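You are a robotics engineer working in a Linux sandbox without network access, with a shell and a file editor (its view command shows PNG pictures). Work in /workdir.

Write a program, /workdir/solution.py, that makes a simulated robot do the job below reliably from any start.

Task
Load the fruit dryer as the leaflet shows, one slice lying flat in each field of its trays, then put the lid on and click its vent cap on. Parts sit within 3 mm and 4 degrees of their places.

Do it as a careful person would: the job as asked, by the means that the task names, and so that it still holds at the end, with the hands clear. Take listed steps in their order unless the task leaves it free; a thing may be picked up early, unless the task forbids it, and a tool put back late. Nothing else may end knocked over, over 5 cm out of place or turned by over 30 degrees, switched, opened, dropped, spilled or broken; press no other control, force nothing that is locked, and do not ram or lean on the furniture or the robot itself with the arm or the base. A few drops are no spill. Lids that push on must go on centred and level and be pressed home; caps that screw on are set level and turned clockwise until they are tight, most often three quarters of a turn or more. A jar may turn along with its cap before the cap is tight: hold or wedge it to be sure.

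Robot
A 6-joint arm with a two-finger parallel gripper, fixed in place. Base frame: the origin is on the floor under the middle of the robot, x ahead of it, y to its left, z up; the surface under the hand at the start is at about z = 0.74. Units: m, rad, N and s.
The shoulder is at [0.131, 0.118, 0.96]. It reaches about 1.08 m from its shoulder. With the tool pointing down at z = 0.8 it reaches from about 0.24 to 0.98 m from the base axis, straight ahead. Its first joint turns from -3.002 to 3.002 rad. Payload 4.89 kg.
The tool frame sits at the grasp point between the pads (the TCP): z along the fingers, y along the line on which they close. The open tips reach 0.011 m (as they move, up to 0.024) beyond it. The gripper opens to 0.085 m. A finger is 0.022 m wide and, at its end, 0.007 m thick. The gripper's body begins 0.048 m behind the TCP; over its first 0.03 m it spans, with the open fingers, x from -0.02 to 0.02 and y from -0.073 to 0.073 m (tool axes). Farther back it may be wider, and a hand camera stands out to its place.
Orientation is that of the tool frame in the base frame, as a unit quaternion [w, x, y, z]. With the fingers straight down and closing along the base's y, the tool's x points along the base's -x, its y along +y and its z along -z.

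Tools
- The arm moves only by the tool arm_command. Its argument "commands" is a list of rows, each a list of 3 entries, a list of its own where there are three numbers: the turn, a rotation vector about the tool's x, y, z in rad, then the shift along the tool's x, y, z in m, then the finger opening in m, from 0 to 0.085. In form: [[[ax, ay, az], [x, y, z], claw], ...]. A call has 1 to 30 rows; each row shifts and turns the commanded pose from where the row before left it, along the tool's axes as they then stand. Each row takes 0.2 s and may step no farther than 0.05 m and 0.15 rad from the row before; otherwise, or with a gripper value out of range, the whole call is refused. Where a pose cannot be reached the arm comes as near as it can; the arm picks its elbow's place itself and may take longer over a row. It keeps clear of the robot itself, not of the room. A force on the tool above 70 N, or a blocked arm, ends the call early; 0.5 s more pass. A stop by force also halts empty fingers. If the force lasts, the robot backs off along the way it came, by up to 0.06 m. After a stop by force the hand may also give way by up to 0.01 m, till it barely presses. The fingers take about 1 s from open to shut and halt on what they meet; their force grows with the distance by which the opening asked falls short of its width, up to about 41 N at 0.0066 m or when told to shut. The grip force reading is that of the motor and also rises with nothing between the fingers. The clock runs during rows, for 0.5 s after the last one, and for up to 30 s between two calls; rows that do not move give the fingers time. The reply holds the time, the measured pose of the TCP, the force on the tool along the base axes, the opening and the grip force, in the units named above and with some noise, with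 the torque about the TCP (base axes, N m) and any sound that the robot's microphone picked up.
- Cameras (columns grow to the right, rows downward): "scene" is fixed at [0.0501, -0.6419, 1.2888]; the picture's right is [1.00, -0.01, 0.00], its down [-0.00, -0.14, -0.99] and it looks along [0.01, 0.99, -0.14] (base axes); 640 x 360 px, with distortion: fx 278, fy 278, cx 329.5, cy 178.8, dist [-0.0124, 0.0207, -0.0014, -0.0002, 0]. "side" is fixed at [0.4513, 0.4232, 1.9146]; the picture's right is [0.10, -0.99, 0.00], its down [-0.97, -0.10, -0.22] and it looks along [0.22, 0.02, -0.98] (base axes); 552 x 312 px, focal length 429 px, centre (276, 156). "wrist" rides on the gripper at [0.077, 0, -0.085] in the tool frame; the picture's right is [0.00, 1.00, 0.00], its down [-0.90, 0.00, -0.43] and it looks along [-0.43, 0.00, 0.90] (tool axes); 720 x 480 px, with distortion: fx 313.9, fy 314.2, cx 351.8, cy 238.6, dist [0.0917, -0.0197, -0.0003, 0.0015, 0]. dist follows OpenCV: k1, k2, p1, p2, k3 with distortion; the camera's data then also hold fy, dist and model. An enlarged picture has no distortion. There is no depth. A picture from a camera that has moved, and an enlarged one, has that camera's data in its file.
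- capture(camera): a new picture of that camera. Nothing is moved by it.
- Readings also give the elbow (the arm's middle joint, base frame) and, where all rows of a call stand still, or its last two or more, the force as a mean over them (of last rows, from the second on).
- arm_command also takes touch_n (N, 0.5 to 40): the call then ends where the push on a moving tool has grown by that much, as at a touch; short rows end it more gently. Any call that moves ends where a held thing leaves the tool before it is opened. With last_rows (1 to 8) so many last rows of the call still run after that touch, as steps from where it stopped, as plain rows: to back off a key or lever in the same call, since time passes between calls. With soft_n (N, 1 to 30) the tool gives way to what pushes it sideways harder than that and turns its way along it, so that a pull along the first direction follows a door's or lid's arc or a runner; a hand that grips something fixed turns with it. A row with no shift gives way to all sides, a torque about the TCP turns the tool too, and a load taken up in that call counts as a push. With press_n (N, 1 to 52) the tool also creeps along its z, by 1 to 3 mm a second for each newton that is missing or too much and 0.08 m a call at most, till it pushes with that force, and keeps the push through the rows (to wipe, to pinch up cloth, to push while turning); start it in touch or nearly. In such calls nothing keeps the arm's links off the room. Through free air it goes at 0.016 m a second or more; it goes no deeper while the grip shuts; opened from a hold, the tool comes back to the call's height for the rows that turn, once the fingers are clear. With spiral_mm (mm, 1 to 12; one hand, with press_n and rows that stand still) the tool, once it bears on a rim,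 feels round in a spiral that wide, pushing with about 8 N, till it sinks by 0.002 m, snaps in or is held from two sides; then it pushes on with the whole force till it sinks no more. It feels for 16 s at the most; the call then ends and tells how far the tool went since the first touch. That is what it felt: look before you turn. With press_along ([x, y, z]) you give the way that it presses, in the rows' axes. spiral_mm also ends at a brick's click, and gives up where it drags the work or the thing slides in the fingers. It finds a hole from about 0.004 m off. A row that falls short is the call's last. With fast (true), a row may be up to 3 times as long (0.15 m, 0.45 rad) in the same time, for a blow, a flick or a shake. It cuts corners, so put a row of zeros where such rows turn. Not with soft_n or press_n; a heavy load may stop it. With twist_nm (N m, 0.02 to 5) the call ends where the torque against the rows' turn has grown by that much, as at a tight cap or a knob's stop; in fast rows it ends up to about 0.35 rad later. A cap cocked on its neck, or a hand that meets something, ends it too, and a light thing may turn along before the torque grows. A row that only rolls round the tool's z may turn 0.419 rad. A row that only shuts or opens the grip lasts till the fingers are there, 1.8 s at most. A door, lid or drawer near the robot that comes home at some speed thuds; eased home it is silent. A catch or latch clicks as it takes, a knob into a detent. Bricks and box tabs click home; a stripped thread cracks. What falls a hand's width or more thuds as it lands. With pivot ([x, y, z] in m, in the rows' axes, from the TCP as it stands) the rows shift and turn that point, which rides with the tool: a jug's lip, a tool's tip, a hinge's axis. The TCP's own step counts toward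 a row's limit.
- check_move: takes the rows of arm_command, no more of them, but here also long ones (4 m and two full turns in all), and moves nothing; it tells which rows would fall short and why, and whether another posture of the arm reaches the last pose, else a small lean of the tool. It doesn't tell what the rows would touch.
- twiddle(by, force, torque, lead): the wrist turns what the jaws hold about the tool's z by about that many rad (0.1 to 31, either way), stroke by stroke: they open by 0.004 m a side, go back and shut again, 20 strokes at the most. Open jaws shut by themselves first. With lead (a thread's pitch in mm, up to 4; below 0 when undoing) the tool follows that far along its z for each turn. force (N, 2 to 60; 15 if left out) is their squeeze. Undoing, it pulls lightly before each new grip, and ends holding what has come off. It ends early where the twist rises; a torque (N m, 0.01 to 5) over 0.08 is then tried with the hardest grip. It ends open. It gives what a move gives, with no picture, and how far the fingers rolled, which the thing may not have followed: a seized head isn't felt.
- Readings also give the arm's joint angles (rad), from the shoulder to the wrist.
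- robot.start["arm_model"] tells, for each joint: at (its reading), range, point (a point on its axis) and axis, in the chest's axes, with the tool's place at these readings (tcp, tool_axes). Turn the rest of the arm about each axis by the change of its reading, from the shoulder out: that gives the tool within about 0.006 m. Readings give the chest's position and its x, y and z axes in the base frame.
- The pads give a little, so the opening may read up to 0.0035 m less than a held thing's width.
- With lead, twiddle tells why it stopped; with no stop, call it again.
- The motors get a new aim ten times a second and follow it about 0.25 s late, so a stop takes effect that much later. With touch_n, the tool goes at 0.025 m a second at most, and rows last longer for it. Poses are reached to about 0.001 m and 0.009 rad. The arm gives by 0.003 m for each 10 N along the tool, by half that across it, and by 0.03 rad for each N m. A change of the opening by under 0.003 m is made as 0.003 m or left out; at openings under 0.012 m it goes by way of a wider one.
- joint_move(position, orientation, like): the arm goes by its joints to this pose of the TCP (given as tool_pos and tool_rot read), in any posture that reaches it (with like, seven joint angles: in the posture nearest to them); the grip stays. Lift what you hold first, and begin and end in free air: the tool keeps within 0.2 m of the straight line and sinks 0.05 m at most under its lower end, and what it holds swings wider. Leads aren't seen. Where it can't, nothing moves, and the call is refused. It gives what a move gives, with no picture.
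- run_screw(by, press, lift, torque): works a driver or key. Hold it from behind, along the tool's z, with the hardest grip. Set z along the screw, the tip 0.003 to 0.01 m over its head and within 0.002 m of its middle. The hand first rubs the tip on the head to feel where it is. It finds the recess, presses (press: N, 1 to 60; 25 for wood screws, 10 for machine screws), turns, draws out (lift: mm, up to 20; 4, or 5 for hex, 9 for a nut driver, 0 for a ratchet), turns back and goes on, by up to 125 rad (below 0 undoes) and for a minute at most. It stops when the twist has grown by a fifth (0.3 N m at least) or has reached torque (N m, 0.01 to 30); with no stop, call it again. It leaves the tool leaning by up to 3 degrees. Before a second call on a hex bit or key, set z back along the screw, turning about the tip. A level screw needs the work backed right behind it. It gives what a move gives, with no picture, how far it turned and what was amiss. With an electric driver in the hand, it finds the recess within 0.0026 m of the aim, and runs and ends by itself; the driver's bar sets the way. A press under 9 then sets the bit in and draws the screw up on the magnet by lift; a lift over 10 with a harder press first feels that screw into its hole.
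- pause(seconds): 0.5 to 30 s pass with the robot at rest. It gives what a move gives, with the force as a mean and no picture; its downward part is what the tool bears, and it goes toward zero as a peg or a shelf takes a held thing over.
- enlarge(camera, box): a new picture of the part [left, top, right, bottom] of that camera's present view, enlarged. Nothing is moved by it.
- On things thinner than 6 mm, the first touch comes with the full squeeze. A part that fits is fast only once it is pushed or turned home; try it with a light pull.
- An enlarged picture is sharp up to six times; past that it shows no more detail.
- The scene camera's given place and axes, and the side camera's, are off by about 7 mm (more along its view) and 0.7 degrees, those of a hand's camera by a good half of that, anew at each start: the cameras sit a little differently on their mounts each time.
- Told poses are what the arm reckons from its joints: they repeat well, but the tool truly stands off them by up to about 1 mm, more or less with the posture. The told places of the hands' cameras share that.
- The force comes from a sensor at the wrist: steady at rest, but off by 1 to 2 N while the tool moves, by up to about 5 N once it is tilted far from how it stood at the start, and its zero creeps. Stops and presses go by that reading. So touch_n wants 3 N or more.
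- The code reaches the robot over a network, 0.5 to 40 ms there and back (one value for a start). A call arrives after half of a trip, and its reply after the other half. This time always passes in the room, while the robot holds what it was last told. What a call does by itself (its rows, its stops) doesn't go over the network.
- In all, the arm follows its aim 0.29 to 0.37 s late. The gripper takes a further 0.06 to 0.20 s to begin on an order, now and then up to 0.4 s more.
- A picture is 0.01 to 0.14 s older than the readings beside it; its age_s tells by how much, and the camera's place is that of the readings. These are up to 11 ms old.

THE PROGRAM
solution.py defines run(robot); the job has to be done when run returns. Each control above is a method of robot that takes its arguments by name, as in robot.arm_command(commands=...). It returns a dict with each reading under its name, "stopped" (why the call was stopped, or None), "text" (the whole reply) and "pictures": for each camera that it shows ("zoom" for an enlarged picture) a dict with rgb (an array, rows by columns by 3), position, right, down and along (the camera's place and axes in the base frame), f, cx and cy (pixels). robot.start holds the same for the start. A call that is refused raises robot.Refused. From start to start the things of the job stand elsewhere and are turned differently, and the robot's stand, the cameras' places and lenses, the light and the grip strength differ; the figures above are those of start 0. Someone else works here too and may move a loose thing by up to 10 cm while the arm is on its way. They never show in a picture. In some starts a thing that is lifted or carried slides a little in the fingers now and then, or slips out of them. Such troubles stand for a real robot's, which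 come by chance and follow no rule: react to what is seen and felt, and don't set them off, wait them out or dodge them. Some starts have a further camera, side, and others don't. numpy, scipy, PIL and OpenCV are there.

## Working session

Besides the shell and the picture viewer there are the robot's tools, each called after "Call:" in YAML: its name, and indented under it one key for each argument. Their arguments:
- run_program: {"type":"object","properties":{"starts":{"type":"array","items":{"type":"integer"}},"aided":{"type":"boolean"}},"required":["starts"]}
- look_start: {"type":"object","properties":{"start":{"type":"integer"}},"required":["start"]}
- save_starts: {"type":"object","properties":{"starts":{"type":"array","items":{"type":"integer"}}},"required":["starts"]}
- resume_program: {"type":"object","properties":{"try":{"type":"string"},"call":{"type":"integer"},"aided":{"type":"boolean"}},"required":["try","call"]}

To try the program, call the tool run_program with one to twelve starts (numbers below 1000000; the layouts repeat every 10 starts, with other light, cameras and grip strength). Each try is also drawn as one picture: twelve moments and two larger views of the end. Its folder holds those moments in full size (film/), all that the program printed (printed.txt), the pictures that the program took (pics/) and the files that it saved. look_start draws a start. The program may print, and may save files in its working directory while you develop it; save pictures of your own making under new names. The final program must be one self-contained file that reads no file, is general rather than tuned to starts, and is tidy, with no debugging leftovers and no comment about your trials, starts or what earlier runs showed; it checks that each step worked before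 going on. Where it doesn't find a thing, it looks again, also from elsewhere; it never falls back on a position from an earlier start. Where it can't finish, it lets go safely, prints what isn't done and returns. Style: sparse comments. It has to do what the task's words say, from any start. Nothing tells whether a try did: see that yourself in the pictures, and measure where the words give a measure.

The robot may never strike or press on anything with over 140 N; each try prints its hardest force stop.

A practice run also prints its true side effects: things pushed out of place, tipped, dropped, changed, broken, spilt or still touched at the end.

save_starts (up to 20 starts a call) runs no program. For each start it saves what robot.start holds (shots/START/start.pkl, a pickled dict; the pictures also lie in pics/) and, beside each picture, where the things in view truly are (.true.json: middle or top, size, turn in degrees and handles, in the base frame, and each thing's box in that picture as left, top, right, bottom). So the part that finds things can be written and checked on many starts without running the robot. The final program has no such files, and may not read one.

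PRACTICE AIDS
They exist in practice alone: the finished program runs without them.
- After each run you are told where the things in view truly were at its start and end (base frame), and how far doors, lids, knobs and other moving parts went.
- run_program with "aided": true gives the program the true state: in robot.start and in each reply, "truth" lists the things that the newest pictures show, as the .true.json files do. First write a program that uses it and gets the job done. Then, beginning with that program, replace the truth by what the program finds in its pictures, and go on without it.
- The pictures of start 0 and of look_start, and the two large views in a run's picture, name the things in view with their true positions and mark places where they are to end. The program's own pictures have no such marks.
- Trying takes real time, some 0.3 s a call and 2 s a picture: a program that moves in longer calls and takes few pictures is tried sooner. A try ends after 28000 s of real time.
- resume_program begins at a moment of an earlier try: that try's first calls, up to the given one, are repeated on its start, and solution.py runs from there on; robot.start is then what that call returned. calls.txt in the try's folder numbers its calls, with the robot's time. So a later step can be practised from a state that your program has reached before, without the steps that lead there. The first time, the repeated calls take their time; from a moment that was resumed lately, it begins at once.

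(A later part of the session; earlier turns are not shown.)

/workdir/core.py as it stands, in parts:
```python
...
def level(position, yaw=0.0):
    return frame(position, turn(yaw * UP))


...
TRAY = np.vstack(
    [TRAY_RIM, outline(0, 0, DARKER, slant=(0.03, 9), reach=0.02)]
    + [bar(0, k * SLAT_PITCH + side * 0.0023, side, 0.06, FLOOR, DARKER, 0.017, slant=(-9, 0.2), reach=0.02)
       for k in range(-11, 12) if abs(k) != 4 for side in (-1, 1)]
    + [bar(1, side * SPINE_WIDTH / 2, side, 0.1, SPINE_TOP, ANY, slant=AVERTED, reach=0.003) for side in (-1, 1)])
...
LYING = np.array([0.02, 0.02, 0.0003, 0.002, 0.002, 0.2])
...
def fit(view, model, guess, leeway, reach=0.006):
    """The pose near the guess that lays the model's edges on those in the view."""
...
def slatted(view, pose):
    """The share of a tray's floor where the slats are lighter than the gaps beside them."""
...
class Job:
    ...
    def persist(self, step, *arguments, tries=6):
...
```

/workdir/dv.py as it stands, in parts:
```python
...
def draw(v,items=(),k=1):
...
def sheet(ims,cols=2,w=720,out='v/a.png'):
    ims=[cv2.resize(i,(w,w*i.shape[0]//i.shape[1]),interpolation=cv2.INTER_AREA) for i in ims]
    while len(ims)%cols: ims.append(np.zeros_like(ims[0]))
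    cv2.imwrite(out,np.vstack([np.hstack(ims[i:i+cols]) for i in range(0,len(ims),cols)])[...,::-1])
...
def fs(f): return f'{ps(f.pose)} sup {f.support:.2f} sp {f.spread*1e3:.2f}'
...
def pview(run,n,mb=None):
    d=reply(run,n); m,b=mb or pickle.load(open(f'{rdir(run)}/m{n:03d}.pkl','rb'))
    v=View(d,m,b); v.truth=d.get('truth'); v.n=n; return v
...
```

```bash
cd /workdir && cat src/c_arm.py src/d_bench.py
```

```text
# ---------------------------------------------------------------- the arm

FIRST_JOINT = np.array([0.06, 0.0, 0.0])
SIDE_STEP, ARM_LENGTH, WRIST_LINK, HAND_LENGTH = 0.1333, 0.805, 0.0997, 0.2422
ROLL_LIMIT = 2.98
TOUCH = 4.0


class Arm:
    """Straight moves of the tool, with the latest readings."""

    def __init__(self, robot):
        self.robot, self.reply = robot, robot.start
        self.aim, self.opening = self.pose, min(self.width, OPEN)
        self.shoulder = robot.start['chest position'] + FIRST_JOINT

    @property
    def pose(self):
        return tool_pose(self.reply)

    @property
    def width(self):
        return self.reply['width']

    def posture(self, pose):
        """How far the arm has to stretch for a pose, and how far its last joint rolls."""
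        wrist = pose[:3, 3] - HAND_LENGTH * pose[:3, 2] - self.shoulder
        swing = np.arctan2(wrist[1], wrist[0]) - np.arcsin(SIDE_STEP / max(np.hypot(*wrist[:2]), SIDE_STEP))
        side = heading(swing + np.pi / 2)
        link = np.cross(pose[:3, 2], side)
        link /= np.linalg.norm(link)
        stretch = np.linalg.norm(wrist - SIDE_STEP * side - WRIST_LINK * link)
        return stretch, np.arctan2(link @ pose[:3, 1], -link @ pose[:3, 0])

    def reaches(self, *poses):
        return all(0.25 < stretch < ARM_LENGTH and abs(roll) < ROLL_LIMIT
                   for stretch, roll in map(self.posture, poses))

    def drawn_in(self, pose):
        for _ in range(30):
            if self.posture(pose)[0] > ARM_LENGTH:
                pose = shifted(pose, -0.005 * heading(np.arctan2(pose[1, 3], pose[0, 3])))
        return pose

    def move(self, *goals, step=0.045, **options):
        """Goes through the goals, by one length of step or one for each. Tells whether it got there."""
        poses = [self.aim]
        for goal, length in zip(goals, np.broadcast_to(step, len(goals))):
            start, change = poses[-1], change_to(goal, poses[-1])
            count = int(max(np.linalg.norm(change[:3]) / length, np.linalg.norm(change[3:]) / 0.14)) + 1
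            poses += [altered(start, change * (i + 1) / count) for i in range(count)]
            if length > 0.02:
                poses.append(goal)
        steps = [np.linalg.inv(before) @ after for before, after in zip(poses, poses[1:])]
        rows = [[turn_vector(s[:3, :3]).tolist(), s[:3, 3].tolist(), float(self.opening)] for s in steps]
        for first in range(0, len(rows), 30):
            self.reply = self.robot.arm_command(commands=rows[first:first + 30], **options)
            if self.reply['stopped']:
                self.aim = self.pose
                return False
        error = change_to(self.pose, goals[-1])
        if np.linalg.norm(error * (1, 1, 1, 0.15, 0.15, 0.15)) > 0.01:
            self.aim = self.pose
            return False
        self.aim = altered(goals[-1], 0.3 * error)
        return True

    def travel(self, goal, height):
        """Up to the height, across, and down to the goal."""
        start, end = (self.drawn_in(raised(pose, max(height - pose[2, 3], 0))) for pose in (self.aim, goal))
        path = [start, end, goal]
        roll = self.posture(end)[1] - self.posture(start)[1]
        if abs(roll) > 2:
            middle = frame((start[:3, 3] + end[:3, 3]) / 2, start[:3, :3] @ turn(UP * roll / 2))
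            path.insert(1, self.drawn_in(middle))
        path = [pose for before, pose in zip([self.aim] + path, path)
                if np.abs(change_to(pose, before)).max() > 1e-4]
        if path and not self.move(*path):
            raise Mishap(f'a move was cut short: {self.reply["stopped"] or "out of reach"}')

    def lower(self, goal, beyond=0.0):
        """Down to the goal, or that far beyond it, until a touch. Tells the height left over."""
        height = self.aim[2, 3] - goal[2, 3]
        self.move(raised(goal, max(height - 0.01, 0.008)), raised(goal, 0.007), raised(goal, -beyond),
                  step=(0.005, 0.005, 0.0012 if beyond else 0.002), touch_n=TOUCH)
        return self.pose[2, 3] - goal[2, 3]

    def grip(self, opening):
        self.opening = opening
        self.reply = self.robot.arm_command(commands=[[[0, 0, 0], [0, 0, 0], float(opening)]])
        if self.reply['stopped']:
            self.reply = self.robot.pause(seconds=1.0)
            self.aim = self.pose


# ---------------------------------------------------------------- the things on the table

# outline: edges to scan for; edges: to fit; floor and contact: the heights that the finger
# tips stay above and that the pads aim at; thickness: between the pads; play: the gap a side.
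Kind = namedtuple('Kind', 'outline edges height radius floor contact thickness play')
KINDS = {
    'tray': Kind(TRAY_RIM, TRAY, TRAY_PITCH + LIP, None, FLOOR + 0.0015, 0.019, SPINE_WIDTH, 0.012),
    'lid': Kind(LID_FRAME, LID, GLASS_TOP, None, GLASS_TOP + 0.0005, 0.028, 2 * NECK_RADIUS, 0.009),
    'cap': Kind(CAP, CAP, CAP_HEIGHT, CAP_RADIUS, 0.0, 0.012, 2 * CAP_RADIUS, 0.009),
    **{fruit: Kind(SLICE_OUTLINES[fruit], SLICES[fruit], SLICE_HEIGHT, radius,
                   0.002, 0.007, 2 * radius - 0.0026, 0.0075)
       for fruit, radius in SLICE_RADIUS.items()},
}
CAMERA_AT = np.array([0.077, 0.0, -0.085])
GAZE = np.array([-0.2, 0.0, 0.98])
ANY_YAW = np.arange(0, np.pi, 0.05)


def blocks_of(kind, pose):
    if kind == 'tray':
        return tray_blocks(pose)
    if kind == 'lid':
        return [part_block(pose, GLASS_TOP), round_block(pose, NECK_RADIUS, NECK_TOP)]
    return [round_block(pose, KINDS[kind].radius, KINDS[kind].height)]


def measure(view, kind, guess, leeway, reach=0.006, squeezed=False):
    """The pose of a thing of this kind near the guess, or None if there is none."""
    if KINDS[kind].radius:
        leeway = leeway * (1, 1, 1, 1, 1, 0.001)
    fits = [fit(view, KINDS[kind].edges * np.r_[1, narrowed, [1] * 10], guess, leeway, reach)
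            for narrowed in ((0.99, 0.96) if squeezed else (1,))]
    found = max(fits, key=lambda each: each.support)
    if kind == 'tray' and found.support > 0.5:
        # The slats repeat, but only two of them carry a dark rib.
        poses = [found.pose @ level((k * SLAT_PITCH, 0, 0)) for k in range(-3, 4)]
        best = min(poses, key=lambda pose: np.median(np.r_[view.colour(carry(pose, RIB_FEET))[:, 0], 1]))
        if best is not poses[3]:
            found = max(fit(view, TRAY, best, leeway, 0.003), found, key=lambda f: f.support + 0.03 * (f is not found))
    if kind == 'tray' and found.support > 0.3 and slatted(view, found.pose) > 0.85:
        return found.pose
    if found.support < 0.6 or found.spread > 0.003:
        return None
    if kind in SLICES and not (found.support > 0.68 and has_flesh(view, kind, found.pose)):
        return None
    if kind == 'cap' and teal(view.colour(disc(found.pose, (0.012, 0.016), CAP_HEIGHT))) < 0.4:
        return None
    return found.pose


class Bench:
    """Where the hand camera has last seen the dryer and the loose things."""

    def __init__(self, robot, arm):
        self.robot, self.arm = robot, arm
        self.mount, self.balance = np.eye(4), np.ones(3)
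        self.table, self.base = 0.74, None
        self.stack = []
        self.loose = {kind: [] for kind in KINDS}

    def seat(self, number):
        """The pose of the part that lies on that many others above the base."""
        return raised(self.base, BASE_HEIGHT + number * TRAY_PITCH)

    @property
    def top(self):
        return self.seat(len(self.stack) - 1)

    @property
    def cruise(self):
        """A height at which the tool, and what it holds, clears everything."""
        return self.table + BASE_HEIGHT + LIP + len(self.stack) * TRAY_PITCH + 0.055

    def blocks(self, but=None):
        blocks = [part_block(self.base, BASE_HEIGHT + (len(self.stack) - 1) * TRAY_PITCH)]
        blocks += blocks_of(self.stack[-1], self.top) if self.stack else [part_block(self.base, BASE_HEIGHT + LIP)]
        for kind, poses in self.loose.items():
            blocks += [block for pose in poses if pose is not but for block in blocks_of(kind, pose)]
        return blocks

    def on_stack(self, pose, margin=0.0):
        return clearance(pose[None, :3, 3] * (1, 1, 0), [part_block(self.base, 0)]) < margin

    def capture(self):
        return {**self.arm.reply, **self.robot.capture(camera='wrist')}

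    def look(self):
        return View(self.capture(), self.mount, self.balance)

    def go_to_see(self, point, distance, yaw=0.0, lean=0.0):
        for lean in np.arange(lean, 1.0, 0.05):
            rotation = pointing(yaw, lean)
            pose = frame(point - rotation @ (distance * GAZE + CAMERA_AT), rotation)
            if self.arm.reaches(pose):
                break
        self.arm.travel(self.arm.drawn_in(pose), self.cruise)

    def look_at(self, point, distance, yaw=0.0):
        self.go_to_see(point, distance, yaw)
        return self.look()

    def sweep(self):
        """Views of the table all round the robot, those near the dryer first."""
        spots = [(0.8, 0.5), (0.6, 0.25), (0.62, 0.85), (0.92, 0.9), (0.9, 0.15), (0.62, -0.35), (0.9, -0.35)]
        for radius, bearing in spots if self.base is None else spots[:5]:
            yield self.look_at(radius * heading(bearing) + self.table * UP, 0.42, bearing)

    def facing(self):
        """The yaw at which the camera looks across the dryer, away from the robot."""
        bearing = np.arctan2(self.base[1, 3], self.base[0, 3])
        return bearing + wrap(yaw_of(self.base) + np.pi / 2 - bearing, np.pi)

    def base_in(self, view):
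        score, place = view.scan(GRILLE, self.table, count=1)[0]
        if score > 0.6:
            return view.scan(BASE, self.table, ANY_YAW, place[:3, 3], 0.008, count=1)[0][1]
        return None

    def find_base(self):
        self.base = None
        for view in self.sweep():
            self.base = self.base_in(view)
            if self.base is not None:
                return self.calibrate()
        raise Unfinished('the dryer is not in sight')

    def calibrate(self):
        """Fits the camera's place on the hand, and the base, to views from several sides."""
        replies, facing = [], self.facing()
        for aside, distance, yaw, lean in ((0, 0.19, 1.3, 0), (0.16, 0.27, 0, 0), (0, 0.26, 0, 0.35),
                                           (-0.16, 0.27, 0, 0), (0, 0.19, -1.3, 0), (0, 0.19, 0, 0), (0, 0.3, 0, 0)):
            self.go_to_see(self.seat(0)[:3, 3] + aside * heading(facing + np.pi / 2), distance, facing + yaw, lean)
            replies.append(self.capture())
        views = [View(reply, np.eye(4), self.balance) for reply in replies]
        fits = [fit(view, BASE, self.base, np.array([0.01, 0.01, 0.006, 0.02, 0.02, 0.04]), 0.014) for view in views]
        if min(found.support for found in fits) < 0.6:
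            raise Mishap('the dryer is not where it was')
        traces = [view.trace(BASE, found.pose, 0.0012)[0] for view, found in zip(views, fits)]

        def misfits(values):
            mount, base = altered(np.eye(4), values[:6]), altered(self.base, values[6:])
            return [view.misfit(trace, base, view.told @ mount) for view, trace in zip(views, traces)]

        leeway = np.r_[[0.005] * 3, [0.015] * 3, [0.02] * 3, 0.0005, 0.0005, 0.1]
        values, _ = solve(lambda values: np.concatenate(misfits(values)), np.zeros(12), leeway, (30, 10, 3, 1, 1, 1))
        if max(np.median(np.abs(errors)) for errors in misfits(values)) > 0.9:
            raise Mishap('the views of the dryer disagree')
        self.mount, self.table = altered(np.eye(4), values[:6]), self.table + values[8]
        self.base = level(self.base[:3, 3] + values[6:9], yaw_of(self.base) + values[11])
        plate = views[-1].colour(carry(self.base, outline(0.016, BASE_HEIGHT, ANY)[:, :3]))
        grey = np.median(plate, axis=0)
        self.balance = self.balance * grey.mean() / grey
        self.find_knob([View(reply, self.mount, self.balance) for reply in replies])

    def find_knob(self, views):
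        front = np.array(list(product(np.arange(-0.1, 0.1, 0.003), [-HALF_WIDTH - 0.008], np.arange(0.012, 0.05, 0.003))))
        sides = [self.base, self.base @ level((0, 0, 0), np.pi)]
        shares = [max(teal(view.colour(carry(side, front))) for view in views
                      if carry(np.linalg.inv(side), view.pose[:3, 3])[1] < 0.2) for side in sides]
        if max(shares) < 0.01:
            raise Mishap('the knob of the dryer is not in sight')
        self.base = sides[np.argmax(shares)]

    def follow_stack(self, view, anywhere=True):
        """Measures the dryer anew by its topmost part. Tells whether the view shows it."""
        kind = self.stack[-1] if self.stack else None
        rise = self.top[2, 3] - self.table if kind else 0.0

        def check(guess):
            if kind:
                return measure(view, kind, guess, LYING)
            found = fit(view, BASE, guess, LYING, 0.0031)
            return found.pose if found.support > 0.7 else None

        pose = check(raised(self.base, rise))
        if pose is None and anywhere:
            guess = view.scan(KINDS[kind].outline, self.table + rise, ANY_YAW, self.base[:3, 3], 0.16, 1)[0][1] \
                if kind else self.base_in(view)
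            pose = None if guess is None else check(alike(guess, self.base))
        if pose is not None:
            self.base = level((*pose[:2, 3], self.table), yaw_of(pose))
        return pose is not None

    def view_stack(self):
        """A view from above that shows the dryer where it now stands."""
        self.arm.opening = OPEN
        for distance, yaw in ((0.24, 0), (0.36, 0), (0.24, 0), (0.3, 0.7), (0.24, 0), (0.3, -0.7), (0.24, 0)):
            before = self.base
            view = self.look_at(raised(self.seat(len(self.stack)), LIP)[:3, 3], distance, self.facing() + yaw)
            if self.follow_stack(view) and apart(before, self.base) < 0.02 and distance < 0.3:
                return view
        raise Mishap('the dryer is not where it was')

    def note(self, view, kind):
        """Brings the loose things of a kind up to date with a view, and lists those in it."""
        round_one, found = KINDS[kind].radius, []
        spacing = 0.03 if round_one else 0.14
        leeway = np.array([0.02, 0.02, 0.01, 0.01, 0.01, 0.2]) if kind in SLICES else LYING
        places = view.scan(KINDS[kind].outline, self.table + 0.01 * (kind in SLICES),
                           (0.0,) if round_one else ANY_YAW, count=10 if round_one else 4)
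        for score, guess in places:
            if score < (0.25 if round_one else 0.3) or kind == 'lid' and roughness(view, guess) > 1.3:
                continue
            pose = measure(view, kind, guess, leeway)
            if kind == 'tray' and pose is not None and slatted(view, pose) < 0.8:
                continue
            if pose is not None and not self.on_stack(pose) and all(apart(pose, other) > spacing for other in found):
                found.append(pose)
        self.loose[kind] = found + [old for old in self.loose[kind] if all(apart(old, new) > spacing for new in found)]
        return found

    def forget(self, kind, pose):
        self.loose[kind] = [other for other in self.loose[kind] if apart(other, pose) > 0.02]

    def survey(self):
        for view in self.sweep():
            for kind in KINDS:
                self.note(view, kind)

    def hint(self, kind):
        """Where a loose thing of this kind was last seen, the nearest to the robot."""
        if not self.loose[kind]:
            self.survey()
        if not self.loose[kind]:
            raise Mishap(f'no {kind} is in sight')
        return min(self.loose[kind], key=lambda pose: np.hypot(*pose[:2, 3]))

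    def look_again(self, kind, pose):
        self.forget(kind, pose)
        view = self.look_at(pose[:3, 3], 0.36, np.arctan2(pose[1, 3], pose[0, 3]))
        for each in KINDS:
            self.note(view, each)

    def slices_in_tray(self, view):
        """The kind and pose of each slice in the topmost tray."""
        lying = []
        for fruit in SLICES:
            for score, guess in view.scan(SLICE_OUTLINES[fruit], self.top[2, 3] + FLOOR, around=self.base[:3, 3], within=0.13, count=8):
                if score > 0.25 and self.on_stack(guess):
                    pose = measure(view, fruit, guess, np.array([0.02, 0.02, 0.0005, 0.01, 0.01, 0.2]))
                    if pose is not None and all(apart(pose, other) > 0.01 for _, other in lying):
                        lying.append((fruit, pose))
        return lying
```

```bash
cd /workdir && cat src/e_job.py; cat build.py dbg.py dv.py lg.py tr.py
```

```text
# ---------------------------------------------------------------- the job

HELD = np.array([0.005, 0.003, 0.004, 0.08, 0.08, 0.05])
HELD_SLICE = np.array([0.005, 0.005, 0.0002, 0.08, 0.08, 0.05])
MARGIN = 0.0015


def grasp(kind, thing, yaw, lean):
    """The tool's pose that holds a thing, its finger tips just clear of what lies under them."""
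    shape, rotation = KINDS[kind], pointing(yaw, lean)
    tips = shape.floor + MARGIN + 0.011 * abs(np.sin(lean))
    back = tip_length(shape.thickness) - (shape.contact - tips) / np.cos(lean)
    upright = thing @ level((0, 0, 0), -yaw_of(thing))
    return upright @ frame(shape.contact * UP - back * rotation[:, 2], rotation)


class Job:
    def __init__(self, robot):
        self.arm = Arm(robot)
        self.bench = Bench(robot, self.arm)
        self.held = self.hold = self.origin = None

    def persist(self, step, *arguments, tries=6):
        for attempt in range(tries):
            try:
                return step(*arguments)
            except Mishap as mishap:
                print(f'trying again: {mishap}')
                self.let_go()
        raise Unfinished('it went wrong too often')

    def let_go(self):
        """Puts back what the hand holds, and lifts the hand clear."""
        arm = self.arm
        if self.held and self.holding():
            try:
                self.carry_to(self.origin)
                self.set_down(self.origin, 0.02)
            except Mishap:
                pass
        self.held = None
        if arm.reply['gripper_force'] > 2:
            arm.grip(min(arm.width + 0.006, OPEN))
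        arm.move(arm.drawn_in(raised(arm.aim, max(self.bench.cruise - arm.aim[2, 3], 0))), step=0.02)
        arm.grip(OPEN)

    def holding(self):
        """Whether the fingers are held apart. A slice is gripped too lightly to tell."""
        return self.held in SLICES or abs(self.arm.width - KINDS[self.held].thickness) < 0.004

    def choose_grasp(self, kind, thing, postures):
        """The first posture that is within reach and leaves the hand room, else the roomiest."""
        shape, blocks = KINDS[kind], self.bench.blocks(but=thing)
        hand, options = hand_points(shape.thickness + 2 * shape.play), []
        for yaw, lean in postures:
            pose = grasp(kind, thing, yaw, lean)
            if self.arm.reaches(pose, raised(pose, 0.06)):
                options.append((min(clearance(carry(pose, hand), blocks), 0.005), -len(options), yaw, lean))
                if options[-1][0] == 0.005:
                    break
        return max(options)[2:] if options else None

    def take(self, kind, thing, postures):
        """Grips a thing where a last look shows it, and lifts it."""
        arm, bench, shape = self.arm, self.bench, KINDS[kind]
        posture = self.choose_grasp(kind, thing, postures)
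        if posture is None:
            bench.forget(kind, thing)
            raise Mishap(f'the {kind} is out of reach')
        yaw, lean = posture
        arm.opening = shape.thickness + 2 * shape.play
        arm.travel(arm.drawn_in(raised(grasp(kind, thing, yaw, lean), 0.05 if shape.radius else 0.1)), bench.cruise)
        view = bench.look()
        seen = measure(view, kind, thing, np.array([0.02, 0.02, 0.005, 0.01, 0.01, 0.1]), 0.01)
        if seen is None:
            bench.look_again(kind, thing)
            raise Mishap(f'the {kind} is not where it was')
        if not shape.radius:
            yaw += wrap(yaw_of(seen) - yaw_of(thing))
        self.origin = level(seen[:3, 3], yaw if shape.radius else yaw_of(seen))
        pose = grasp(kind, self.origin, yaw, lean)
        if not shape.radius:
            arm.move(raised(pose, 0.04))
        if arm.lower(pose, 0.011 if kind in SLICES else 0.0) > 0.002:
            raise Mishap(f'the fingers met something above the {kind}')
        if kind in SLICES:
            # The finger tips have felt the height that the slice lies at, which places it along the line of sight.
            ground = carry(arm.pose, hand_points(arm.width))[:, 2].min() if arm.reply['stopped'] else seen[2, 3]
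            sight = seen[:3, 3] + SLICE_HEIGHT * UP - view.pose[:3, 3]
            self.origin = shifted(self.origin, sight * (ground - seen[2, 3]) / sight[2])
            arm.move(grasp(kind, self.origin, yaw, lean), step=0.004)
        elif arm.reply['stopped']:
            arm.move(raised(arm.aim, MARGIN))
        arm.grip(shape.thickness if kind in SLICES else 0.0)
        self.held, self.hold = kind, np.linalg.inv(arm.pose) @ self.origin
        self.hold[1, 3] = 0
        if not self.holding():
            self.held = None
            raise Mishap(f'the fingers missed the {kind}')
        bench.forget(kind, thing)

    def carry_to(self, target, gap=0.0):
        """Brings the held thing over the target, just high enough to pass over the dryer."""
        bench = self.bench
        pose = target @ np.linalg.inv(self.hold)
        rise = max(bench.cruise - 0.043 - target[2, 3], 0.02) + gap
        self.arm.travel(self.arm.drawn_in(raised(pose, rise)), pose[2, 3] + rise)
        if not self.holding():
            raise Mishap(f'the {self.held} slipped out of the fingers')

    def check_hold(self):
        """Measures how the thing lies in the fingers, and returns the view with it blanked out."""
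        view, soft = self.bench.look(), self.held in SLICES
        expected = view.tool @ self.hold
        seen = measure(view, self.held, expected, HELD_SLICE if soft else HELD, 0.01, soft)
        if seen is None or soft and apart(seen, expected) > 0.004:
            raise Mishap(f'the {self.held} does not lie in the fingers as it should')
        shape = KINDS[self.held]
        if shape.radius:
            view.hide(np.vstack([disc(seen, [shape.radius], z) for z in (0, shape.height)]))
        if not soft:
            self.hold = np.linalg.inv(view.tool) @ seen
        return view

    def set_down(self, target, beyond=0.004):
        """Lowers the held thing until it bears, opens, and lifts the hand off it."""
        arm, kind = self.arm, self.held
        pose = target @ np.linalg.inv(self.hold)
        short = arm.lower(pose, 0.001 if kind in SLICES else beyond)
        if not self.holding():
            raise Mishap(f'the {kind} slipped out of the fingers')
        if short > 0.003 and target is not self.origin:
            raise Mishap(f'the {kind} caught on something')
        arm.grip(KINDS[kind].thickness + (0.0045 if kind in SLICES else 0.014))
        self.held = None
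        arm.move(arm.drawn_in(raised(arm.aim, 0.035)), step=0.01)
        if target is self.origin:
            self.bench.loose[kind].append(target)

    def postures(self, kind, thing, leans=(0.0, 0.1, 0.2)):
        """Yaws and leans for a tray or the lid, the same on the table as on the dryer."""
        seat = self.bench.seat(len(self.bench.stack))
        for lean, side in product(leans, (0, 1)):
            turned = (np.pi / 2 if kind == 'lid' else np.pi) + side * np.pi
            yaw = yaw_of(alike(thing, seat)) + turned
            pose = grasp(kind, seat, yaw_of(seat) + turned, lean)
            if self.arm.reaches(pose, raised(pose, 0.03)):
                yield yaw, lean

    def draw_near(self, tray):
        """Pulls a tray by its near wall to a free place where the hand reaches its middle."""
        arm, bench = self.arm, self.bench
        seen = measure(bench.look_at(tray[:3, 3], 0.3, np.arctan2(tray[1, 3], tray[0, 3])), 'tray', tray, LYING, 0.01)
        if seen is None:
            bench.look_again('tray', tray)
            raise Mishap('the tray is not where it was')
        blocks, rim = bench.blocks(but=tray), carry(seen, outline(0, 0, ANY)[::3, :3])
        shifts = sorted((np.array([x, y, 0]) for x, y in product(np.arange(-0.3, 0.1, 0.01), repeat=2)), key=np.linalg.norm)
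        for shift in shifts:
            goal = shifted(seen, shift)
            if (any(arm.reaches(raised(grasp('tray', goal, *posture), 0.13)) for posture in self.postures('tray', goal, [0]))
                    and all(clearance(rim + share * shift, blocks) > 0.008 * share for share in np.linspace(1, 0.1, 10))):
                break
        else:
            raise Mishap('there is no room to draw the tray near')
        pinches = [grasp('tray', seen @ level((x, y, 0.002)), yaw_of(seen) + side, lean)
                   for lean in (0, 0.15, -0.15, 0.3, -0.3) for x in (0.06, -0.06, 0.085, -0.085)
                   for y in (HALF_WIDTH - WALL_WIDTH / 2, WALL_WIDTH / 2 - HALF_WIDTH) for side in (0, np.pi)]
        hand = hand_points(0.025)
        pinch = next((pose for pose in pinches if arm.reaches(raised(pose, 0.05), shifted(pose, shift))
                      and clearance(carry(pose, hand), blocks) > 0.005), None)
        if pinch is None:
            raise Mishap('the tray is out of reach')
        arm.opening = 0.025
        arm.travel(raised(pinch, 0.05), bench.cruise)
        if arm.lower(pinch) > 0.004:
            raise Mishap('the fingers met something above the tray')
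        arm.grip(0.0)
        if abs(arm.width - WALL_WIDTH) > 0.003:
            raise Mishap('the fingers missed the tray')
        arm.move(shifted(pinch, shift), step=0.015)
        arm.grip(0.025)
        bench.forget('tray', tray)
        bench.loose['tray'].append(goal)

    def stack_up(self, kind):
        """Sets a tray or the lid on the dryer."""
        bench = self.bench
        bench.view_stack()
        thing = bench.hint(kind)
        if kind == 'tray' and self.choose_grasp(kind, thing, self.postures(kind, thing)) is None:
            self.draw_near(thing)
            thing = bench.hint(kind)
        self.take(kind, thing, self.postures(kind, thing))
        seat = alike(bench.seat(len(bench.stack)), self.origin)
        self.carry_to(seat)
        self.check_hold()
        self.set_down(seat)
        bench.stack.append(kind)
        view = bench.view_stack()
        seen = measure(view, kind, bench.top, LOOSE, 0.003)
        if seen is None or abs(seen[2, 3] - bench.top[2, 3]) > 0.002 or tilt_of(seen) > 0.015:
            raise Unfinished(f'the {kind} is not seated')

    def field_posture(self, fruit, field):
        """The diagonal of a field along which the fingers fit, and the lean that reaches it."""
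        bearing = np.arctan2(field[1, 3], field[0, 3])
        yaw = bearing + wrap(yaw_of(field) + np.pi / 4 - bearing, np.pi / 2)
        for lean in np.arange(0, 0.5, 0.04):
            if self.arm.reaches(raised(grasp(fruit, field, yaw, lean), 0.045)):
                return yaw, lean
        raise Unfinished('a field of the tray is out of reach')

    def lay(self, fruit, place):
        """Lays a slice in a field of the topmost tray."""
        bench = self.bench

        def field():
            return bench.top @ level((*place, FLOOR))

        yaw, lean = self.field_posture(fruit, field())
        turns = sorted(np.arange(-7, 8) * 0.25, key=abs)
        self.take(fruit, bench.hint(fruit), [(yaw + each, lean) for each in turns])
        self.carry_to(level(field()[:3, 3], yaw))
        if not bench.follow_stack(self.check_hold(), anywhere=False):
            raise Mishap('the dryer is not where it was')
        self.set_down(level(field()[:3, 3], self.field_posture(fruit, field())[0]))

    def nudge(self, fruit, piece, field):
        """Slides a slice to the middle of its field with the finger tips on its top."""
        arm = self.arm
        rotation = pointing(*self.field_posture(fruit, field))
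        tips = piece[:3, 3] + (SLICE_HEIGHT + 0.011 * abs(rotation[2, 0])) * UP
        pose = frame(tips - tip_length(0.028) * rotation[:, 2], rotation)
        arm.opening = 0.028
        arm.travel(raised(pose, 0.03), self.bench.cruise)
        if abs(arm.lower(pose, 0.004)) < 0.003:
            pressed = raised(arm.aim, -0.0006)
            arm.move(pressed, shifted(pressed, (field - piece)[:3, 3] * (1, 1, 0)), step=0.001)
        arm.move(raised(arm.aim, 0.035), step=0.01)

    def fill(self, wanted):
        bench = self.bench
        for _ in range(5 * len(wanted)):
            lying = bench.slices_in_tray(bench.view_stack())
            for place, fruit in wanted.items():
                field = bench.top @ level((*place, FLOOR))
                pieces = [piece for kind, piece in lying if kind == fruit and apart(piece, field) < 0.02]
                if not pieces:
                    self.lay(fruit, place)
                    break
                if apart(pieces[0], field) > 0.0018:
                    self.nudge(fruit, pieces[0], field)
                    break
            else:
                return
        raise Unfinished('the slices would not lie in their fields')

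    def put_cap(self):
        arm, bench = self.arm, self.bench
        bench.view_stack()
        cap = bench.hint('cap')
        bearing = np.arctan2(cap[1, 3], cap[0, 3])
        postures = [(bearing + aside + np.pi * (lean > 0.3), -lean if lean > 0.3 else lean)
                    for lean in np.arange(0, 0.9, 0.05) for aside in (0, 0.15, -0.15, 0.3, -0.3)]
        self.take('cap', cap, postures)
        turned = np.arctan2(bench.base[1, 3], bench.base[0, 3]) - bearing

        def neck():
            return level(raised(bench.top, GLASS_TOP)[:3, 3], yaw_of(self.origin) + turned)

        self.carry_to(neck())
        bench.follow_stack(self.check_hold(), anywhere=False)
        pose = neck() @ np.linalg.inv(self.hold)
        arm.move(raised(pose, NECK_TOP - GLASS_TOP + 0.004), step=0.01)
        arm.move(raised(pose, 0.001), step=0.001, touch_n=TOUCH)
        if arm.pose[2, 3] - pose[2, 3] > 0.012:
            raise Mishap('the cap caught on the neck')
        arm.grip(0.056)
        self.held = None
        arm.move(raised(arm.aim, 0.04), step=0.01)

    def press_cap(self):
        arm, bench = self.arm, self.bench
        bench.view_stack()
        rotation = pointing(bench.facing())
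        pose = frame(bench.top[:3, 3] + (GLASS_TOP + CAP_HEIGHT + tip_length(0.012)) * UP, rotation)
        arm.opening = 0.012
        arm.travel(raised(pose, 0.03), bench.cruise)
        arm.lower(pose, 0.003)
        arm.move(raised(pose, -0.012), step=0.0005, touch_n=32)
        arm.move(raised(pose, 0.03), step=0.01)
        bench.view_stack()


def run(robot):
    job = Job(robot)
    steps = [('find the dryer', job.bench.find_base), ('look over the table', job.bench.survey)]
    for number, wanted in enumerate(LEAFLET, 1):
        steps += [(f'set tray {number}', job.stack_up, 'tray'), (f'fill tray {number}', job.fill, wanted)]
    steps += [('put the lid on', job.stack_up, 'lid'), ('put the cap on', job.put_cap),
              ('click the cap home', job.press_cap)]
    for done, (_, step, *arguments) in enumerate(steps):
        try:
            job.persist(step, *arguments)
        except Unfinished as reason:
            job.let_go()
            print(f'Not done ({reason}): ' + ', '.join(name for name, *_ in steps[done:]))
            return
    print('The dryer is loaded and closed.')
import sys,glob
src=''.join(open(f).read() for f in sorted(glob.glob('src/[a-y]_*.py'))).rstrip()+'\n'
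open('core.py','w').write(src)
extra=''.join(open(f).read() for f in sys.argv[1:])
open('solution.py','w').write(src+extra)

# ======== debugging wrapper
import pickle as _pk, time as _tm, functools as _ft, traceback as _tb
_LOG = open('log.txt', 'w')
def _ps(p):
    if isinstance(p, Fit): return f'{_ps(p.pose)} sup {p.support:.2f} sp {p.spread*1e3:.2f}'
    if isinstance(p, np.ndarray) and p.shape == (4, 4): return f'[{p[0,3]:.4f} {p[1,3]:.4f} {p[2,3]:.4f} y{np.degrees(yaw_of(p)):.1f} t{np.degrees(tilt_of(p)):.1f}]'
    if isinstance(p, np.ndarray): return str(p.round(4).tolist()) if p.size < 7 else '~'
    if isinstance(p, (list, tuple)): return '(' + ' '.join(map(_ps, p[:14])) + ')'
    if isinstance(p, (float, np.floating)): return f'{p:.4f}'
    if isinstance(p, View): return f'V{getattr(p, "n", "")}'
    if isinstance(p, (Job, Bench, Arm, dict)) or callable(p) or hasattr(p, '__next__'): return ''
    return str(p)
_D = [0]; _N = dict(pic=0, call=0)
def _log(*a): print('  ' * _D[0] + ' '.join(map(str, a)), file=_LOG, flush=True)
def _wrap(f, enter=True):
    @_ft.wraps(f)
    def g(*a, **k):
        head = f.__name__ + ' ' + ' '.join(map(_ps, a))
        if enter: _log('>', head)
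        _D[0] += 1
        try: r = f(*a, **k)
        except Exception as e:
            _D[0] -= 1; _log('!', f.__name__, repr(e)); raise
        _D[0] -= 1
        if r is not None or not enter: _log('<', f.__name__ if enter else head, '=', _ps(r))
        return r
    return g
for _c, _skip in ((Job, ('holding', 'postures', 'persist', 'field_posture')), (Bench, ('seat', 'blocks', 'on_stack', 'capture', 'look', 'go_to_see', 'look_at', 'sweep', 'facing', 'forget'))):
    for _n, _f in list(vars(_c).items()):
        if callable(_f) and not _n.startswith('_') and _n not in _skip: setattr(_c, _n, _wrap(_f))
Arm.lower = _wrap(Arm.lower, False)
_fit = fit
def fit(view, model, guess, leeway, reach=0.006):
    r = _fit(view, model, guess, leeway, reach)
    if r.support > 0.35 or _D[0] < 4: _log('fit', _ps(view), len(model), _ps(guess), '->', _ps(r))
    return r
_vinit = View.__init__
def _vi(self, reply, mount, balance):
    _vinit(self, reply, mount, balance); self.n = reply.get('n')
    _pk.dump((mount, balance), open(f'm{self.n:03d}.pkl', 'wb'))
View.__init__ = _vi
_KNOWN = ('time_s', 'tool_pos', 'tool_rot', 'ft_force', 'moment', 'width', 'gripper_force', 'joint angles', 'elbow', 'chest position', 'chest axes', 'joints allow', 'mean force')
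class _Spy:
    def __init__(s, r): s.r = r; s.start = r.start; s.Refused = r.Refused; s.last = r.start; s.truth = {}
    def __getattr__(s, name):
        def call(**k):
            r = getattr(s.r, name)(**k); _N['call'] += 1
            if name == 'capture':
                _N['pic'] += 1; r['n'] = _N['pic']
                d = {**{k: v for k, v in s.last.items() if k != 'pictures'}, **r}
                p = dict(d['pictures']['wrist']); p['rgb'] = cv2.imencode('.png', p['rgb'])[1]; d['pictures'] = {'wrist': p}
                _pk.dump(d, open(f'p{r["n"]:03d}.pkl', 'wb'))
                _log(f'#{_N["call"]} PIC {r["n"]}')
            else:
                s.last = r
                extra = [l for l in r['text'].split('\n') if not l.startswith(_KNOWN)]
                _log(f'#{_N["call"]} t{r["time_s"]} n{len(k.get("commands", []))}', r['tool_pos'], 'F', r['ft_force'], 'w', r['width'], r['gripper_force'], *[e[:110] for e in extra])
            return r
        return call
_run = run
def run(robot):
    t = _tm.time()
    try: _run(_Spy(robot))
    except Exception: _log(_tb.format_exc()); print(_tb.format_exc()[-600:])
    print('calls', _N, 'real', round(_tm.time() - t), 'cpu', round(_tm.process_time()))
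import pickle,time,glob,json,sys
from core import *
import core
np.set_printoptions(precision=4,suppress=True,linewidth=200)
def xview(run,n,mount=None):
    d=pickle.load(open(f'runs/{run}/x_{n}.pkl','rb')); r=dict(d['read']); r['pictures']={'wrist':d['pic']}
    for k in ('tool_pos','tool_rot','width'):
        if k not in r: r[k]=d['last'][k]
    if mount is None: c=np.load('c0.npy'); mount=frame(c[:3],turn(c[3:6]))
    return View(r,mount,np.ones(3))
def draw(v,items=(),k=1):
    im=np.clip(v.rgb*255*1.2,0,255).astype(np.uint8).copy()
    im[cv2.morphologyEx(v.clear,cv2.MORPH_GRADIENT,np.ones((2,2)))>0]=(0,120,255)
    im=cv2.resize(im,None,fx=k,fy=k,interpolation=cv2.INTER_CUBIC)
    for model,pose in items:
        for p in v.project(carry(pose,model[:,:3])): cv2.circle(im,tuple(((p+.5)*k-.5).round().astype(int)),0,(255,0,0),-1)
        t,_=v.trace(model,pose,0.0012)
        for p,e in zip(t.pixels,v.misfit(t,pose)): cv2.circle(im,tuple(((p+.5)*k-.5).round().astype(int)),1,(0,255,0) if abs(e)<1 else (255,0,255),-1)
    return im
def sheet(ims,cols=2,w=720,out='v/a.png'):
    ims=[cv2.resize(i,(w,w*i.shape[0]//i.shape[1]),interpolation=cv2.INTER_AREA) for i in ims]
    while len(ims)%cols: ims.append(np.zeros_like(ims[0]))
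    cv2.imwrite(out,np.vstack([np.hstack(ims[i:i+cols]) for i in range(0,len(ims),cols)])[...,::-1])
def ps(p): return f'[{p[0,3]:.4f} {p[1,3]:.4f} {p[2,3]:.4f} yaw {np.degrees(yaw_of(p)):.2f} tilt {np.degrees(tilt_of(p)):.2f}]'
def fs(f): return f'{ps(f.pose)} sup {f.support:.2f} sp {f.spread*1e3:.2f}'
def rdir(run):
    run,_,s=str(run).partition('/')
    return glob.glob(f'runs/{int(run):03d}_start{s or "*"}')[0]
def reply(run,n):
    d=pickle.load(open(f'{rdir(run)}/p{n:03d}.pkl','rb')); p=d['pictures']['wrist']; p['rgb']=cv2.imdecode(p['rgb'],1); return d
def pview(run,n,mb=None):
    d=reply(run,n); m,b=mb or pickle.load(open(f'{rdir(run)}/m{n:03d}.pkl','rb'))
    v=View(d,m,b); v.truth=d.get('truth'); v.n=n; return v
def raw(run,n):
    im=reply(run,n)['pictures']['wrist']['rgb'].copy(); cv2.putText(im,f'{run}:{n}',(5,470),0,0.8,(255,255,0),2); return im
import sys,re
from dv import rdir
run=sys.argv[1]; back=int(sys.argv[2]) if len(sys.argv)>2 else 8; which=[int(x) for x in sys.argv[3:]]
L=[l for l in open(rdir(run)+'/log.txt').read().split('\n') if 'choose_grasp' not in l and 'hint' not in l and ' PIC ' not in l]
k=0
for i,l in enumerate(L):
    if l.strip().startswith('!') and not L[i-1].strip().startswith('!'):
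        if not which or k in which:
            print('---',run,k)
            for x in L[max(i-back,0):i+1]:
                x=re.sub(r'; the commanded pose.*','',x.strip()); x=x.replace('stopped in ','').replace('the force on the tool changed by as much as was asked','TOUCH').replace(', ',' ')
                print(x[:150])
        k+=1
from dv import *
run,name=sys.argv[1],sys.argv[2]
for n in range(int(sys.argv[3]),int(sys.argv[4])+1):
    d=reply(run,n); print(n,d['time_s'],[(*x['centre'],x['yaw'],x['tilt']) for x in d['truth'] if name in x['name']])
```

```bash
cd /workdir && ls; ls runs | tail -12; ls runs/015_start3 | head -30; nproc; free -g
```

```text
build.py
c0.npy
core.py
dbg.py
dbg_survey.py
dev.py
dv.py
lg.py
lib0.py
mont.py
pics
pics.py
runs
shots
solution.py
src
start0
t1.py
t10.py
t11.py
t12.py
t13.py
t14.py
t15.py
t2.py
t3.py
t4.py
t5.py
t6.py
t7.py
t8.py
t9.py
tr.py
v
x_grip.py
013_start1
013_start2
013_start3
014_start0
014_start1
014_start3
015_start0
015_start3
015_start4
015_start6
015_start7
015_start8
calls.txt
film
film.png
log.txt
m001.pkl
m002.pkl
m003.pkl
m004.pkl
m005.pkl
m006.pkl
m007.pkl
m008.pkl
m009.pkl
m010.pkl
m011.pkl
m012.pkl
m013.pkl
m014.pkl
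m015.pkl
m016.pkl
m017.pkl
m018.pkl
m019.pkl
m020.pkl
m021.pkl
m022.pkl
m023.pkl
m024.pkl
m025.pkl
m026.pkl
2
               total        used        free      shared  buff/cache   available
Mem:               3           0           3           0           0           3
Swap:              0           0           0
```

View /workdir/start0/pics/000_side.png

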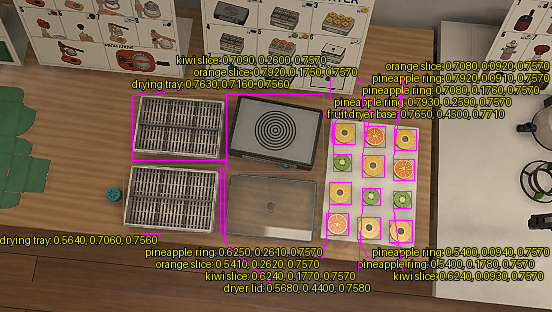

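```bash
cd /workdir && for s in 4 6 7; do python lg.py 15/$s 4 0 1 2; done 2>&1 | cut -c1-170 | head -70; cat t2.py | head -40; cat x_grip.py
```

```text
--- 15/4 0
< check_hold = V60
> follow_stack  V60
fit V60 1134 [0.7734 0.4352 0.8272 y-86.5 t0.0] -> [0.7725 0.4353 0.8276 y-86.7 t0.1] sup 0.35 sp 0.10
< follow_stack = False
! lay Mishap('the dryer is not where it was')
--- 15/4 1
< check_hold = V63
> follow_stack  V63
fit V63 1134 [0.7735 0.4350 0.8272 y-86.6 t0.0] -> [0.7722 0.4349 0.8278 y-86.7 t0.0] sup 0.38 sp 0.10
< follow_stack = False
! lay Mishap('the dryer is not where it was')
--- 15/4 2
#239 t462.0 n2 [0.7146 0.2469 0.7778] F [0.7 -0.6 0.1] w 0.0583 0.1
#240 t463.2 n1 [0.7146 0.2469 0.778] F [1.1 0.0 0.7] w 0.0436 0.3
> carry_to  [0.7393 0.3590 0.8362 y48.5 t0.0]
#241 t465.4 n8 [0.738 0.359 0.8971] F [1.0 -0.2 0.0] w 0.0436 1.0 row 8: the held thing left the tool
! carry_to Mishap('a move was cut short: row 8: the held thing left the tool
--- 15/6 0
> note  V16 orange
< note = ()
> note  V16 kiwi
< note = ()
! take Mishap('the tray is not where it was')
--- 15/6 1
< check_hold = V39
> follow_stack  V39
fit V39 1134 [0.7798 0.4564 0.7979 y-88.4 t0.0] -> [0.7798 0.4563 0.7978 y-88.5 t0.1] sup 0.58 sp 0.09
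< follow_stack = False
! lay Mishap('the dryer is not where it was')
--- 15/6 2
< check_hold = V42
> follow_stack  V42
fit V42 1134 [0.7799 0.4563 0.7979 y-88.4 t0.0] -> [0.7798 0.4562 0.7979 y-88.5 t0.1] sup 0.52 sp 0.09
< follow_stack = False
! lay Mishap('the dryer is not where it was')
--- 15/7 0
#31 t61.4 n3 [0.5575 0.7167 0.8154] F [0.2 -0.1 1.0] w 0.0296 0.0
#32 t64.5 n12 [0.5577 0.7166 0.7753] F [0.3 -0.7 0.6] w 0.0296 0.0
< lower  [0.5575 0.7167 0.7756 y-93.3 t180.0] 0.0000 = -0.0003
#33 t65.8 n1 [0.5577 0.7166 0.7753] F [0.4 -0.5 0.8] w 0.0 22.8
! take Mishap('the fingers missed the tray')
--- 15/7 1
> note  V18 orange
< note = ()
> note  V18 kiwi
< note = ()
! take Mishap('the tray is not where it was')
--- 15/7 2
< check_hold = V66
> follow_stack  V66
fit V66 1134 [0.7631 0.4550 0.8265 y-92.0 t0.0] -> [0.7629 0.4547 0.8265 y-92.0 t0.0] sup 0.56 sp 0.09
< follow_stack = False
! lay Mishap('the dryer is not where it was')
from dv import *
class FA:
    def reaches(s,*a): return True
    def drawn_in(s,p): return p
    def travel(s,*a): pass
def fake(run,first):
    b=Bench(None,FA()); it=iter(range(first,999)); b.capture=lambda: reply(run,next(it)); return b
if __name__=='__main__':
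    of=core.fit
    def f2(*a,**k):
        r=of(*a,**k); print(fs(r)); return r
    core.fit=f2
    for first in (1,7):
        b=fake(10,first); t=time.time(); b.find_base(); print(b.mount[:3,3],turn_vector(b.mount[:3,:3]),ps(b.base),b.balance,time.time()-t)
    print(np.load('c0.npy'))
    v=pview(10,1,(b.mount,b.balance))
    for k in KINDS:
        t=time.time(); r=b.note(v,k); print(k,[ps(p) for p in r],time.time()-t)

def _run(robot):
    job = Job(robot); arm, bench = job.arm, job.bench
    bench.look_at(np.array([0.64, 0.17, 0.75]), 0.42, 0.2)
    truth = robot.capture(camera='wrist')['truth']
    def of(name): return sorted([np.array(t['centre']) for t in truth if name in t['name']], key=lambda c: c[0])
    plan = [('kiwi', 0, True, (45, 44, 43, 42, 41, 40)), ('kiwi', 1, False, (45, 44, 43, 42, 41, 40)), ('kiwi', 2, True, (43, 43, 43)),
            ('orange', 0, True, (55, 54, 53, 52)), ('pineapple', 0, True, (57, 56, 55, 54))]
    for fruit, i, stepped, asks in plan:
        c = of(fruit)[i]; D = 2 * SLICE_RADIUS[fruit]
        pose = frame((c[0], c[1], 0.752 + 0.0035 + tip_length(D - 0.003)), pointing(0.8))
        arm.opening = D + 0.012
        arm.travel(raised(pose, 0.03), 0.85)
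        r = robot.capture(camera='wrist'); _log('REF', fruit, r['n'])
        for ask in asks:
            ask /= 1e3
            arm.move(pose, step=0.01)
            out = []
            for o in ([ask + 0.0062, ask + 0.0031, ask] if stepped else [ask]):
                arm.opening = o
                arm.reply = robot.arm_command(commands=[[[0, 0, 0], [0, 0, 0], o]])
                out.append(f'{arm.width*1e3:.1f}/{arm.reply["gripper_force"]}' + ('*' if arm.reply['stopped'] else ''))
            arm.aim = pose
            ok = arm.move(raised(pose, 0.015), step=0.01)
            r = robot.capture(camera='wrist')
            t = min([t for t in r['truth'] if fruit in t['name']], key=lambda t: np.linalg.norm(np.array(t['centre']) - c))
            out.append(f'lift {arm.width*1e3:.1f}/{arm.reply["gripper_force"]} ok{ok} z{t["centre"][2]} tilt{t["tilt"]} P{r["n"]}')
            arm.move(pose, step=0.01)
            arm.grip(D + 0.012)
            arm.move(raised(pose, 0.03), step=0.015)
            r = robot.capture(camera='wrist')
            _log('RES', fruit, stepped, ask, *out, 'after', r['n'])
```

```bash
cd /workdir && cat > t16.py <<'E'
from dv import *
ims=[]
for run,n,pose in (('15/4',60,level((0.7734,0.4352,0.8272),np.radians(-86.5))),('15/6',42,level((0.7799,0.4563,0.7979),np.radians(-88.4))),('15/7',66,level((0.7631,0.4550,0.8265),np.radians(-92)))):
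    v=pview(run,n); f=fit(v,TRAY,pose,LYING); print(fs(f),slatted(v,f.pose))
    ims.append(draw(v,[(TRAY,f.pose)]))
sheet(ims)
E
python t16.py; python lg.py 15/6 14 0 | head -12;  python lg.py 15/7 14 1 | head -12
```

```text
[0.7725 0.4352 0.8276 yaw -86.67 tilt 0.10] sup 0.35 sp 0.10 0.22631578947368422
[0.7798 0.4562 0.7979 yaw -88.46 tilt 0.10] sup 0.52 sp 0.09 0.13157894736842105
[0.7629 0.4547 0.8265 yaw -92.00 tilt 0.04] sup 0.56 sp 0.09 0.3526315789473684
--- 15/6 0
> note  V16 lid
< note = ()
> note  V16 cap
fit V16 120 [0.5776 0.9044 0.7399 y0.0 t0.0] -> [0.5794 0.8974 0.7398 y0.0 t0.0] sup 1.00 sp 0.27
fit V16 120 [0.5736 0.8904 0.7399 y0.0 t0.0] -> [0.5794 0.8974 0.7398 y0.0 t0.0] sup 1.00 sp 0.27
fit V16 120 [0.9196 0.7424 0.7399 y0.0 t0.0] -> [0.9272 0.7485 0.7399 y0.0 t0.0] sup 0.39 sp 0.52
< note = ([0.5794 0.8974 0.7398 y0.0 t0.0])
> note  V16 pineapple
fit V16 156 [0.8799 1.1181 0.7499 y0.0 t0.0] -> [0.8911 1.1255 0.7442 y0.0 t1.0] sup 0.57 sp 7.92
< note = ()
> note  V16 orange
--- 15/7 1
< note = ([0.5884 0.7239 0.7403 y86.1 t0.0])
> note  V18 lid
< note = ()
> note  V18 cap
fit V18 120 [0.5509 0.8889 0.7405 y0.0 t0.0] -> [0.5500 0.8834 0.7405 y-0.0 t0.0] sup 1.00 sp 0.25
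fit V18 120 [0.5489 0.8769 0.7405 y0.0 t0.0] -> [0.5500 0.8834 0.7405 y-0.0 t0.0] sup 1.00 sp 0.25
fit V18 120 [0.5389 0.8829 0.7405 y0.0 t0.0] -> [0.5500 0.8834 0.7405 y-0.0 t0.0] sup 1.00 sp 0.25
< note = ([0.5500 0.8834 0.7405 y-0.0 t0.0])
> note  V18 pineapple
< note = ()
> note  V18 orange
```

View /workdir/v/a.png

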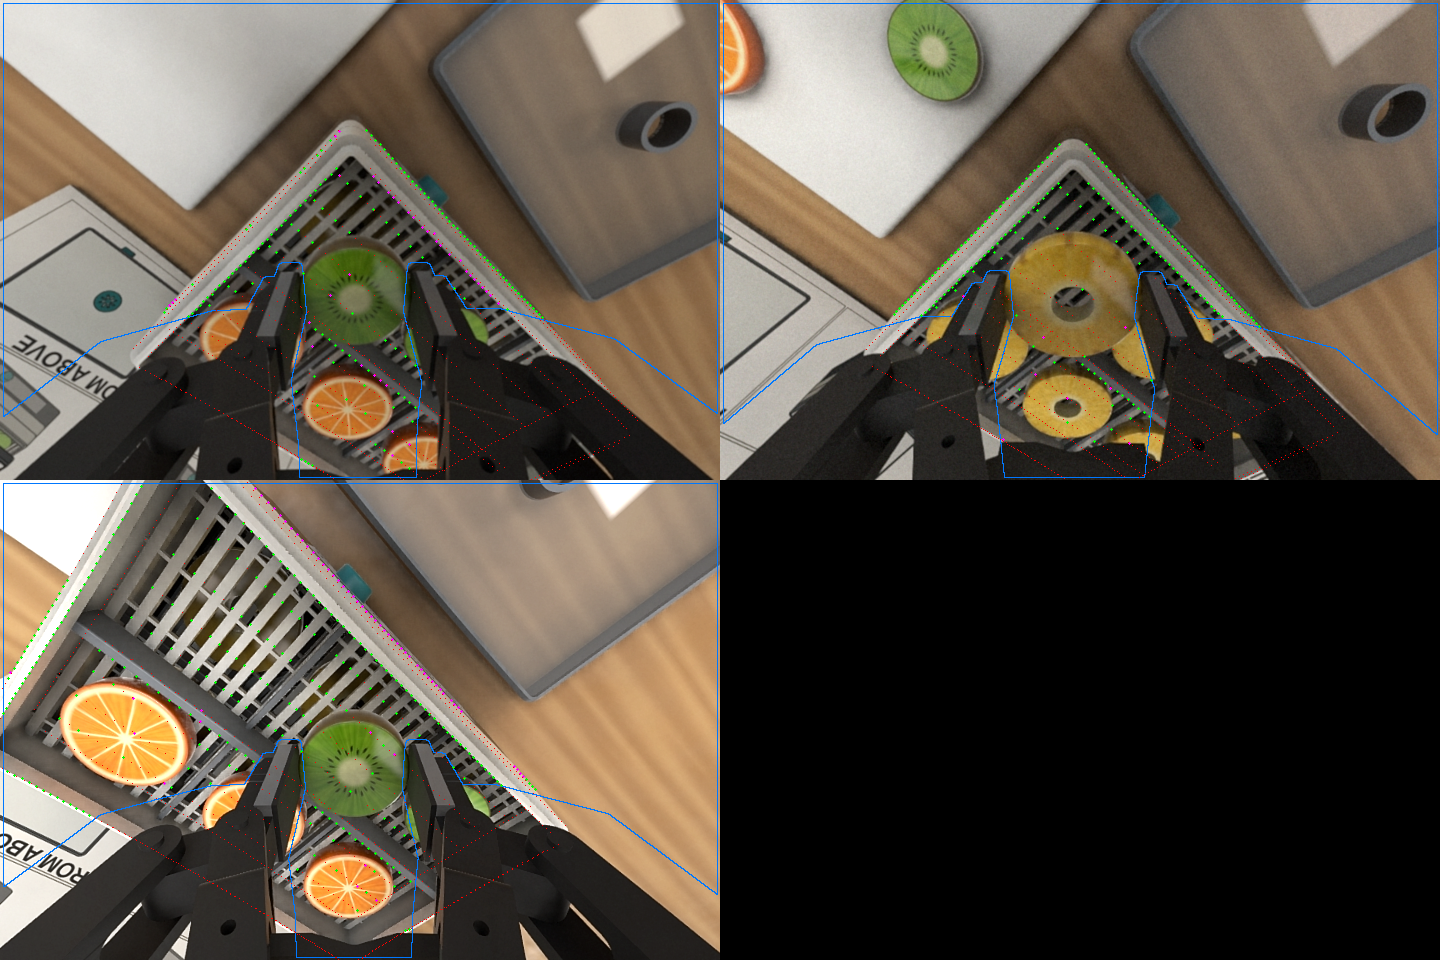

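```bash
cd /workdir && cat > x_end.py <<'E'

def _run(robot):
    job = Job(robot)
    for step, *a in [(job.bench.find_base,), (job.bench.survey,), (job.stack_up, 'tray'), (job.stack_up, 'tray'), (job.stack_up, 'lid'), (job.put_cap,), (job.press_cap,)]:
        job.persist(step, *a)
E
python build.py dbg.py x_end.py
```

```text
(no output)
```

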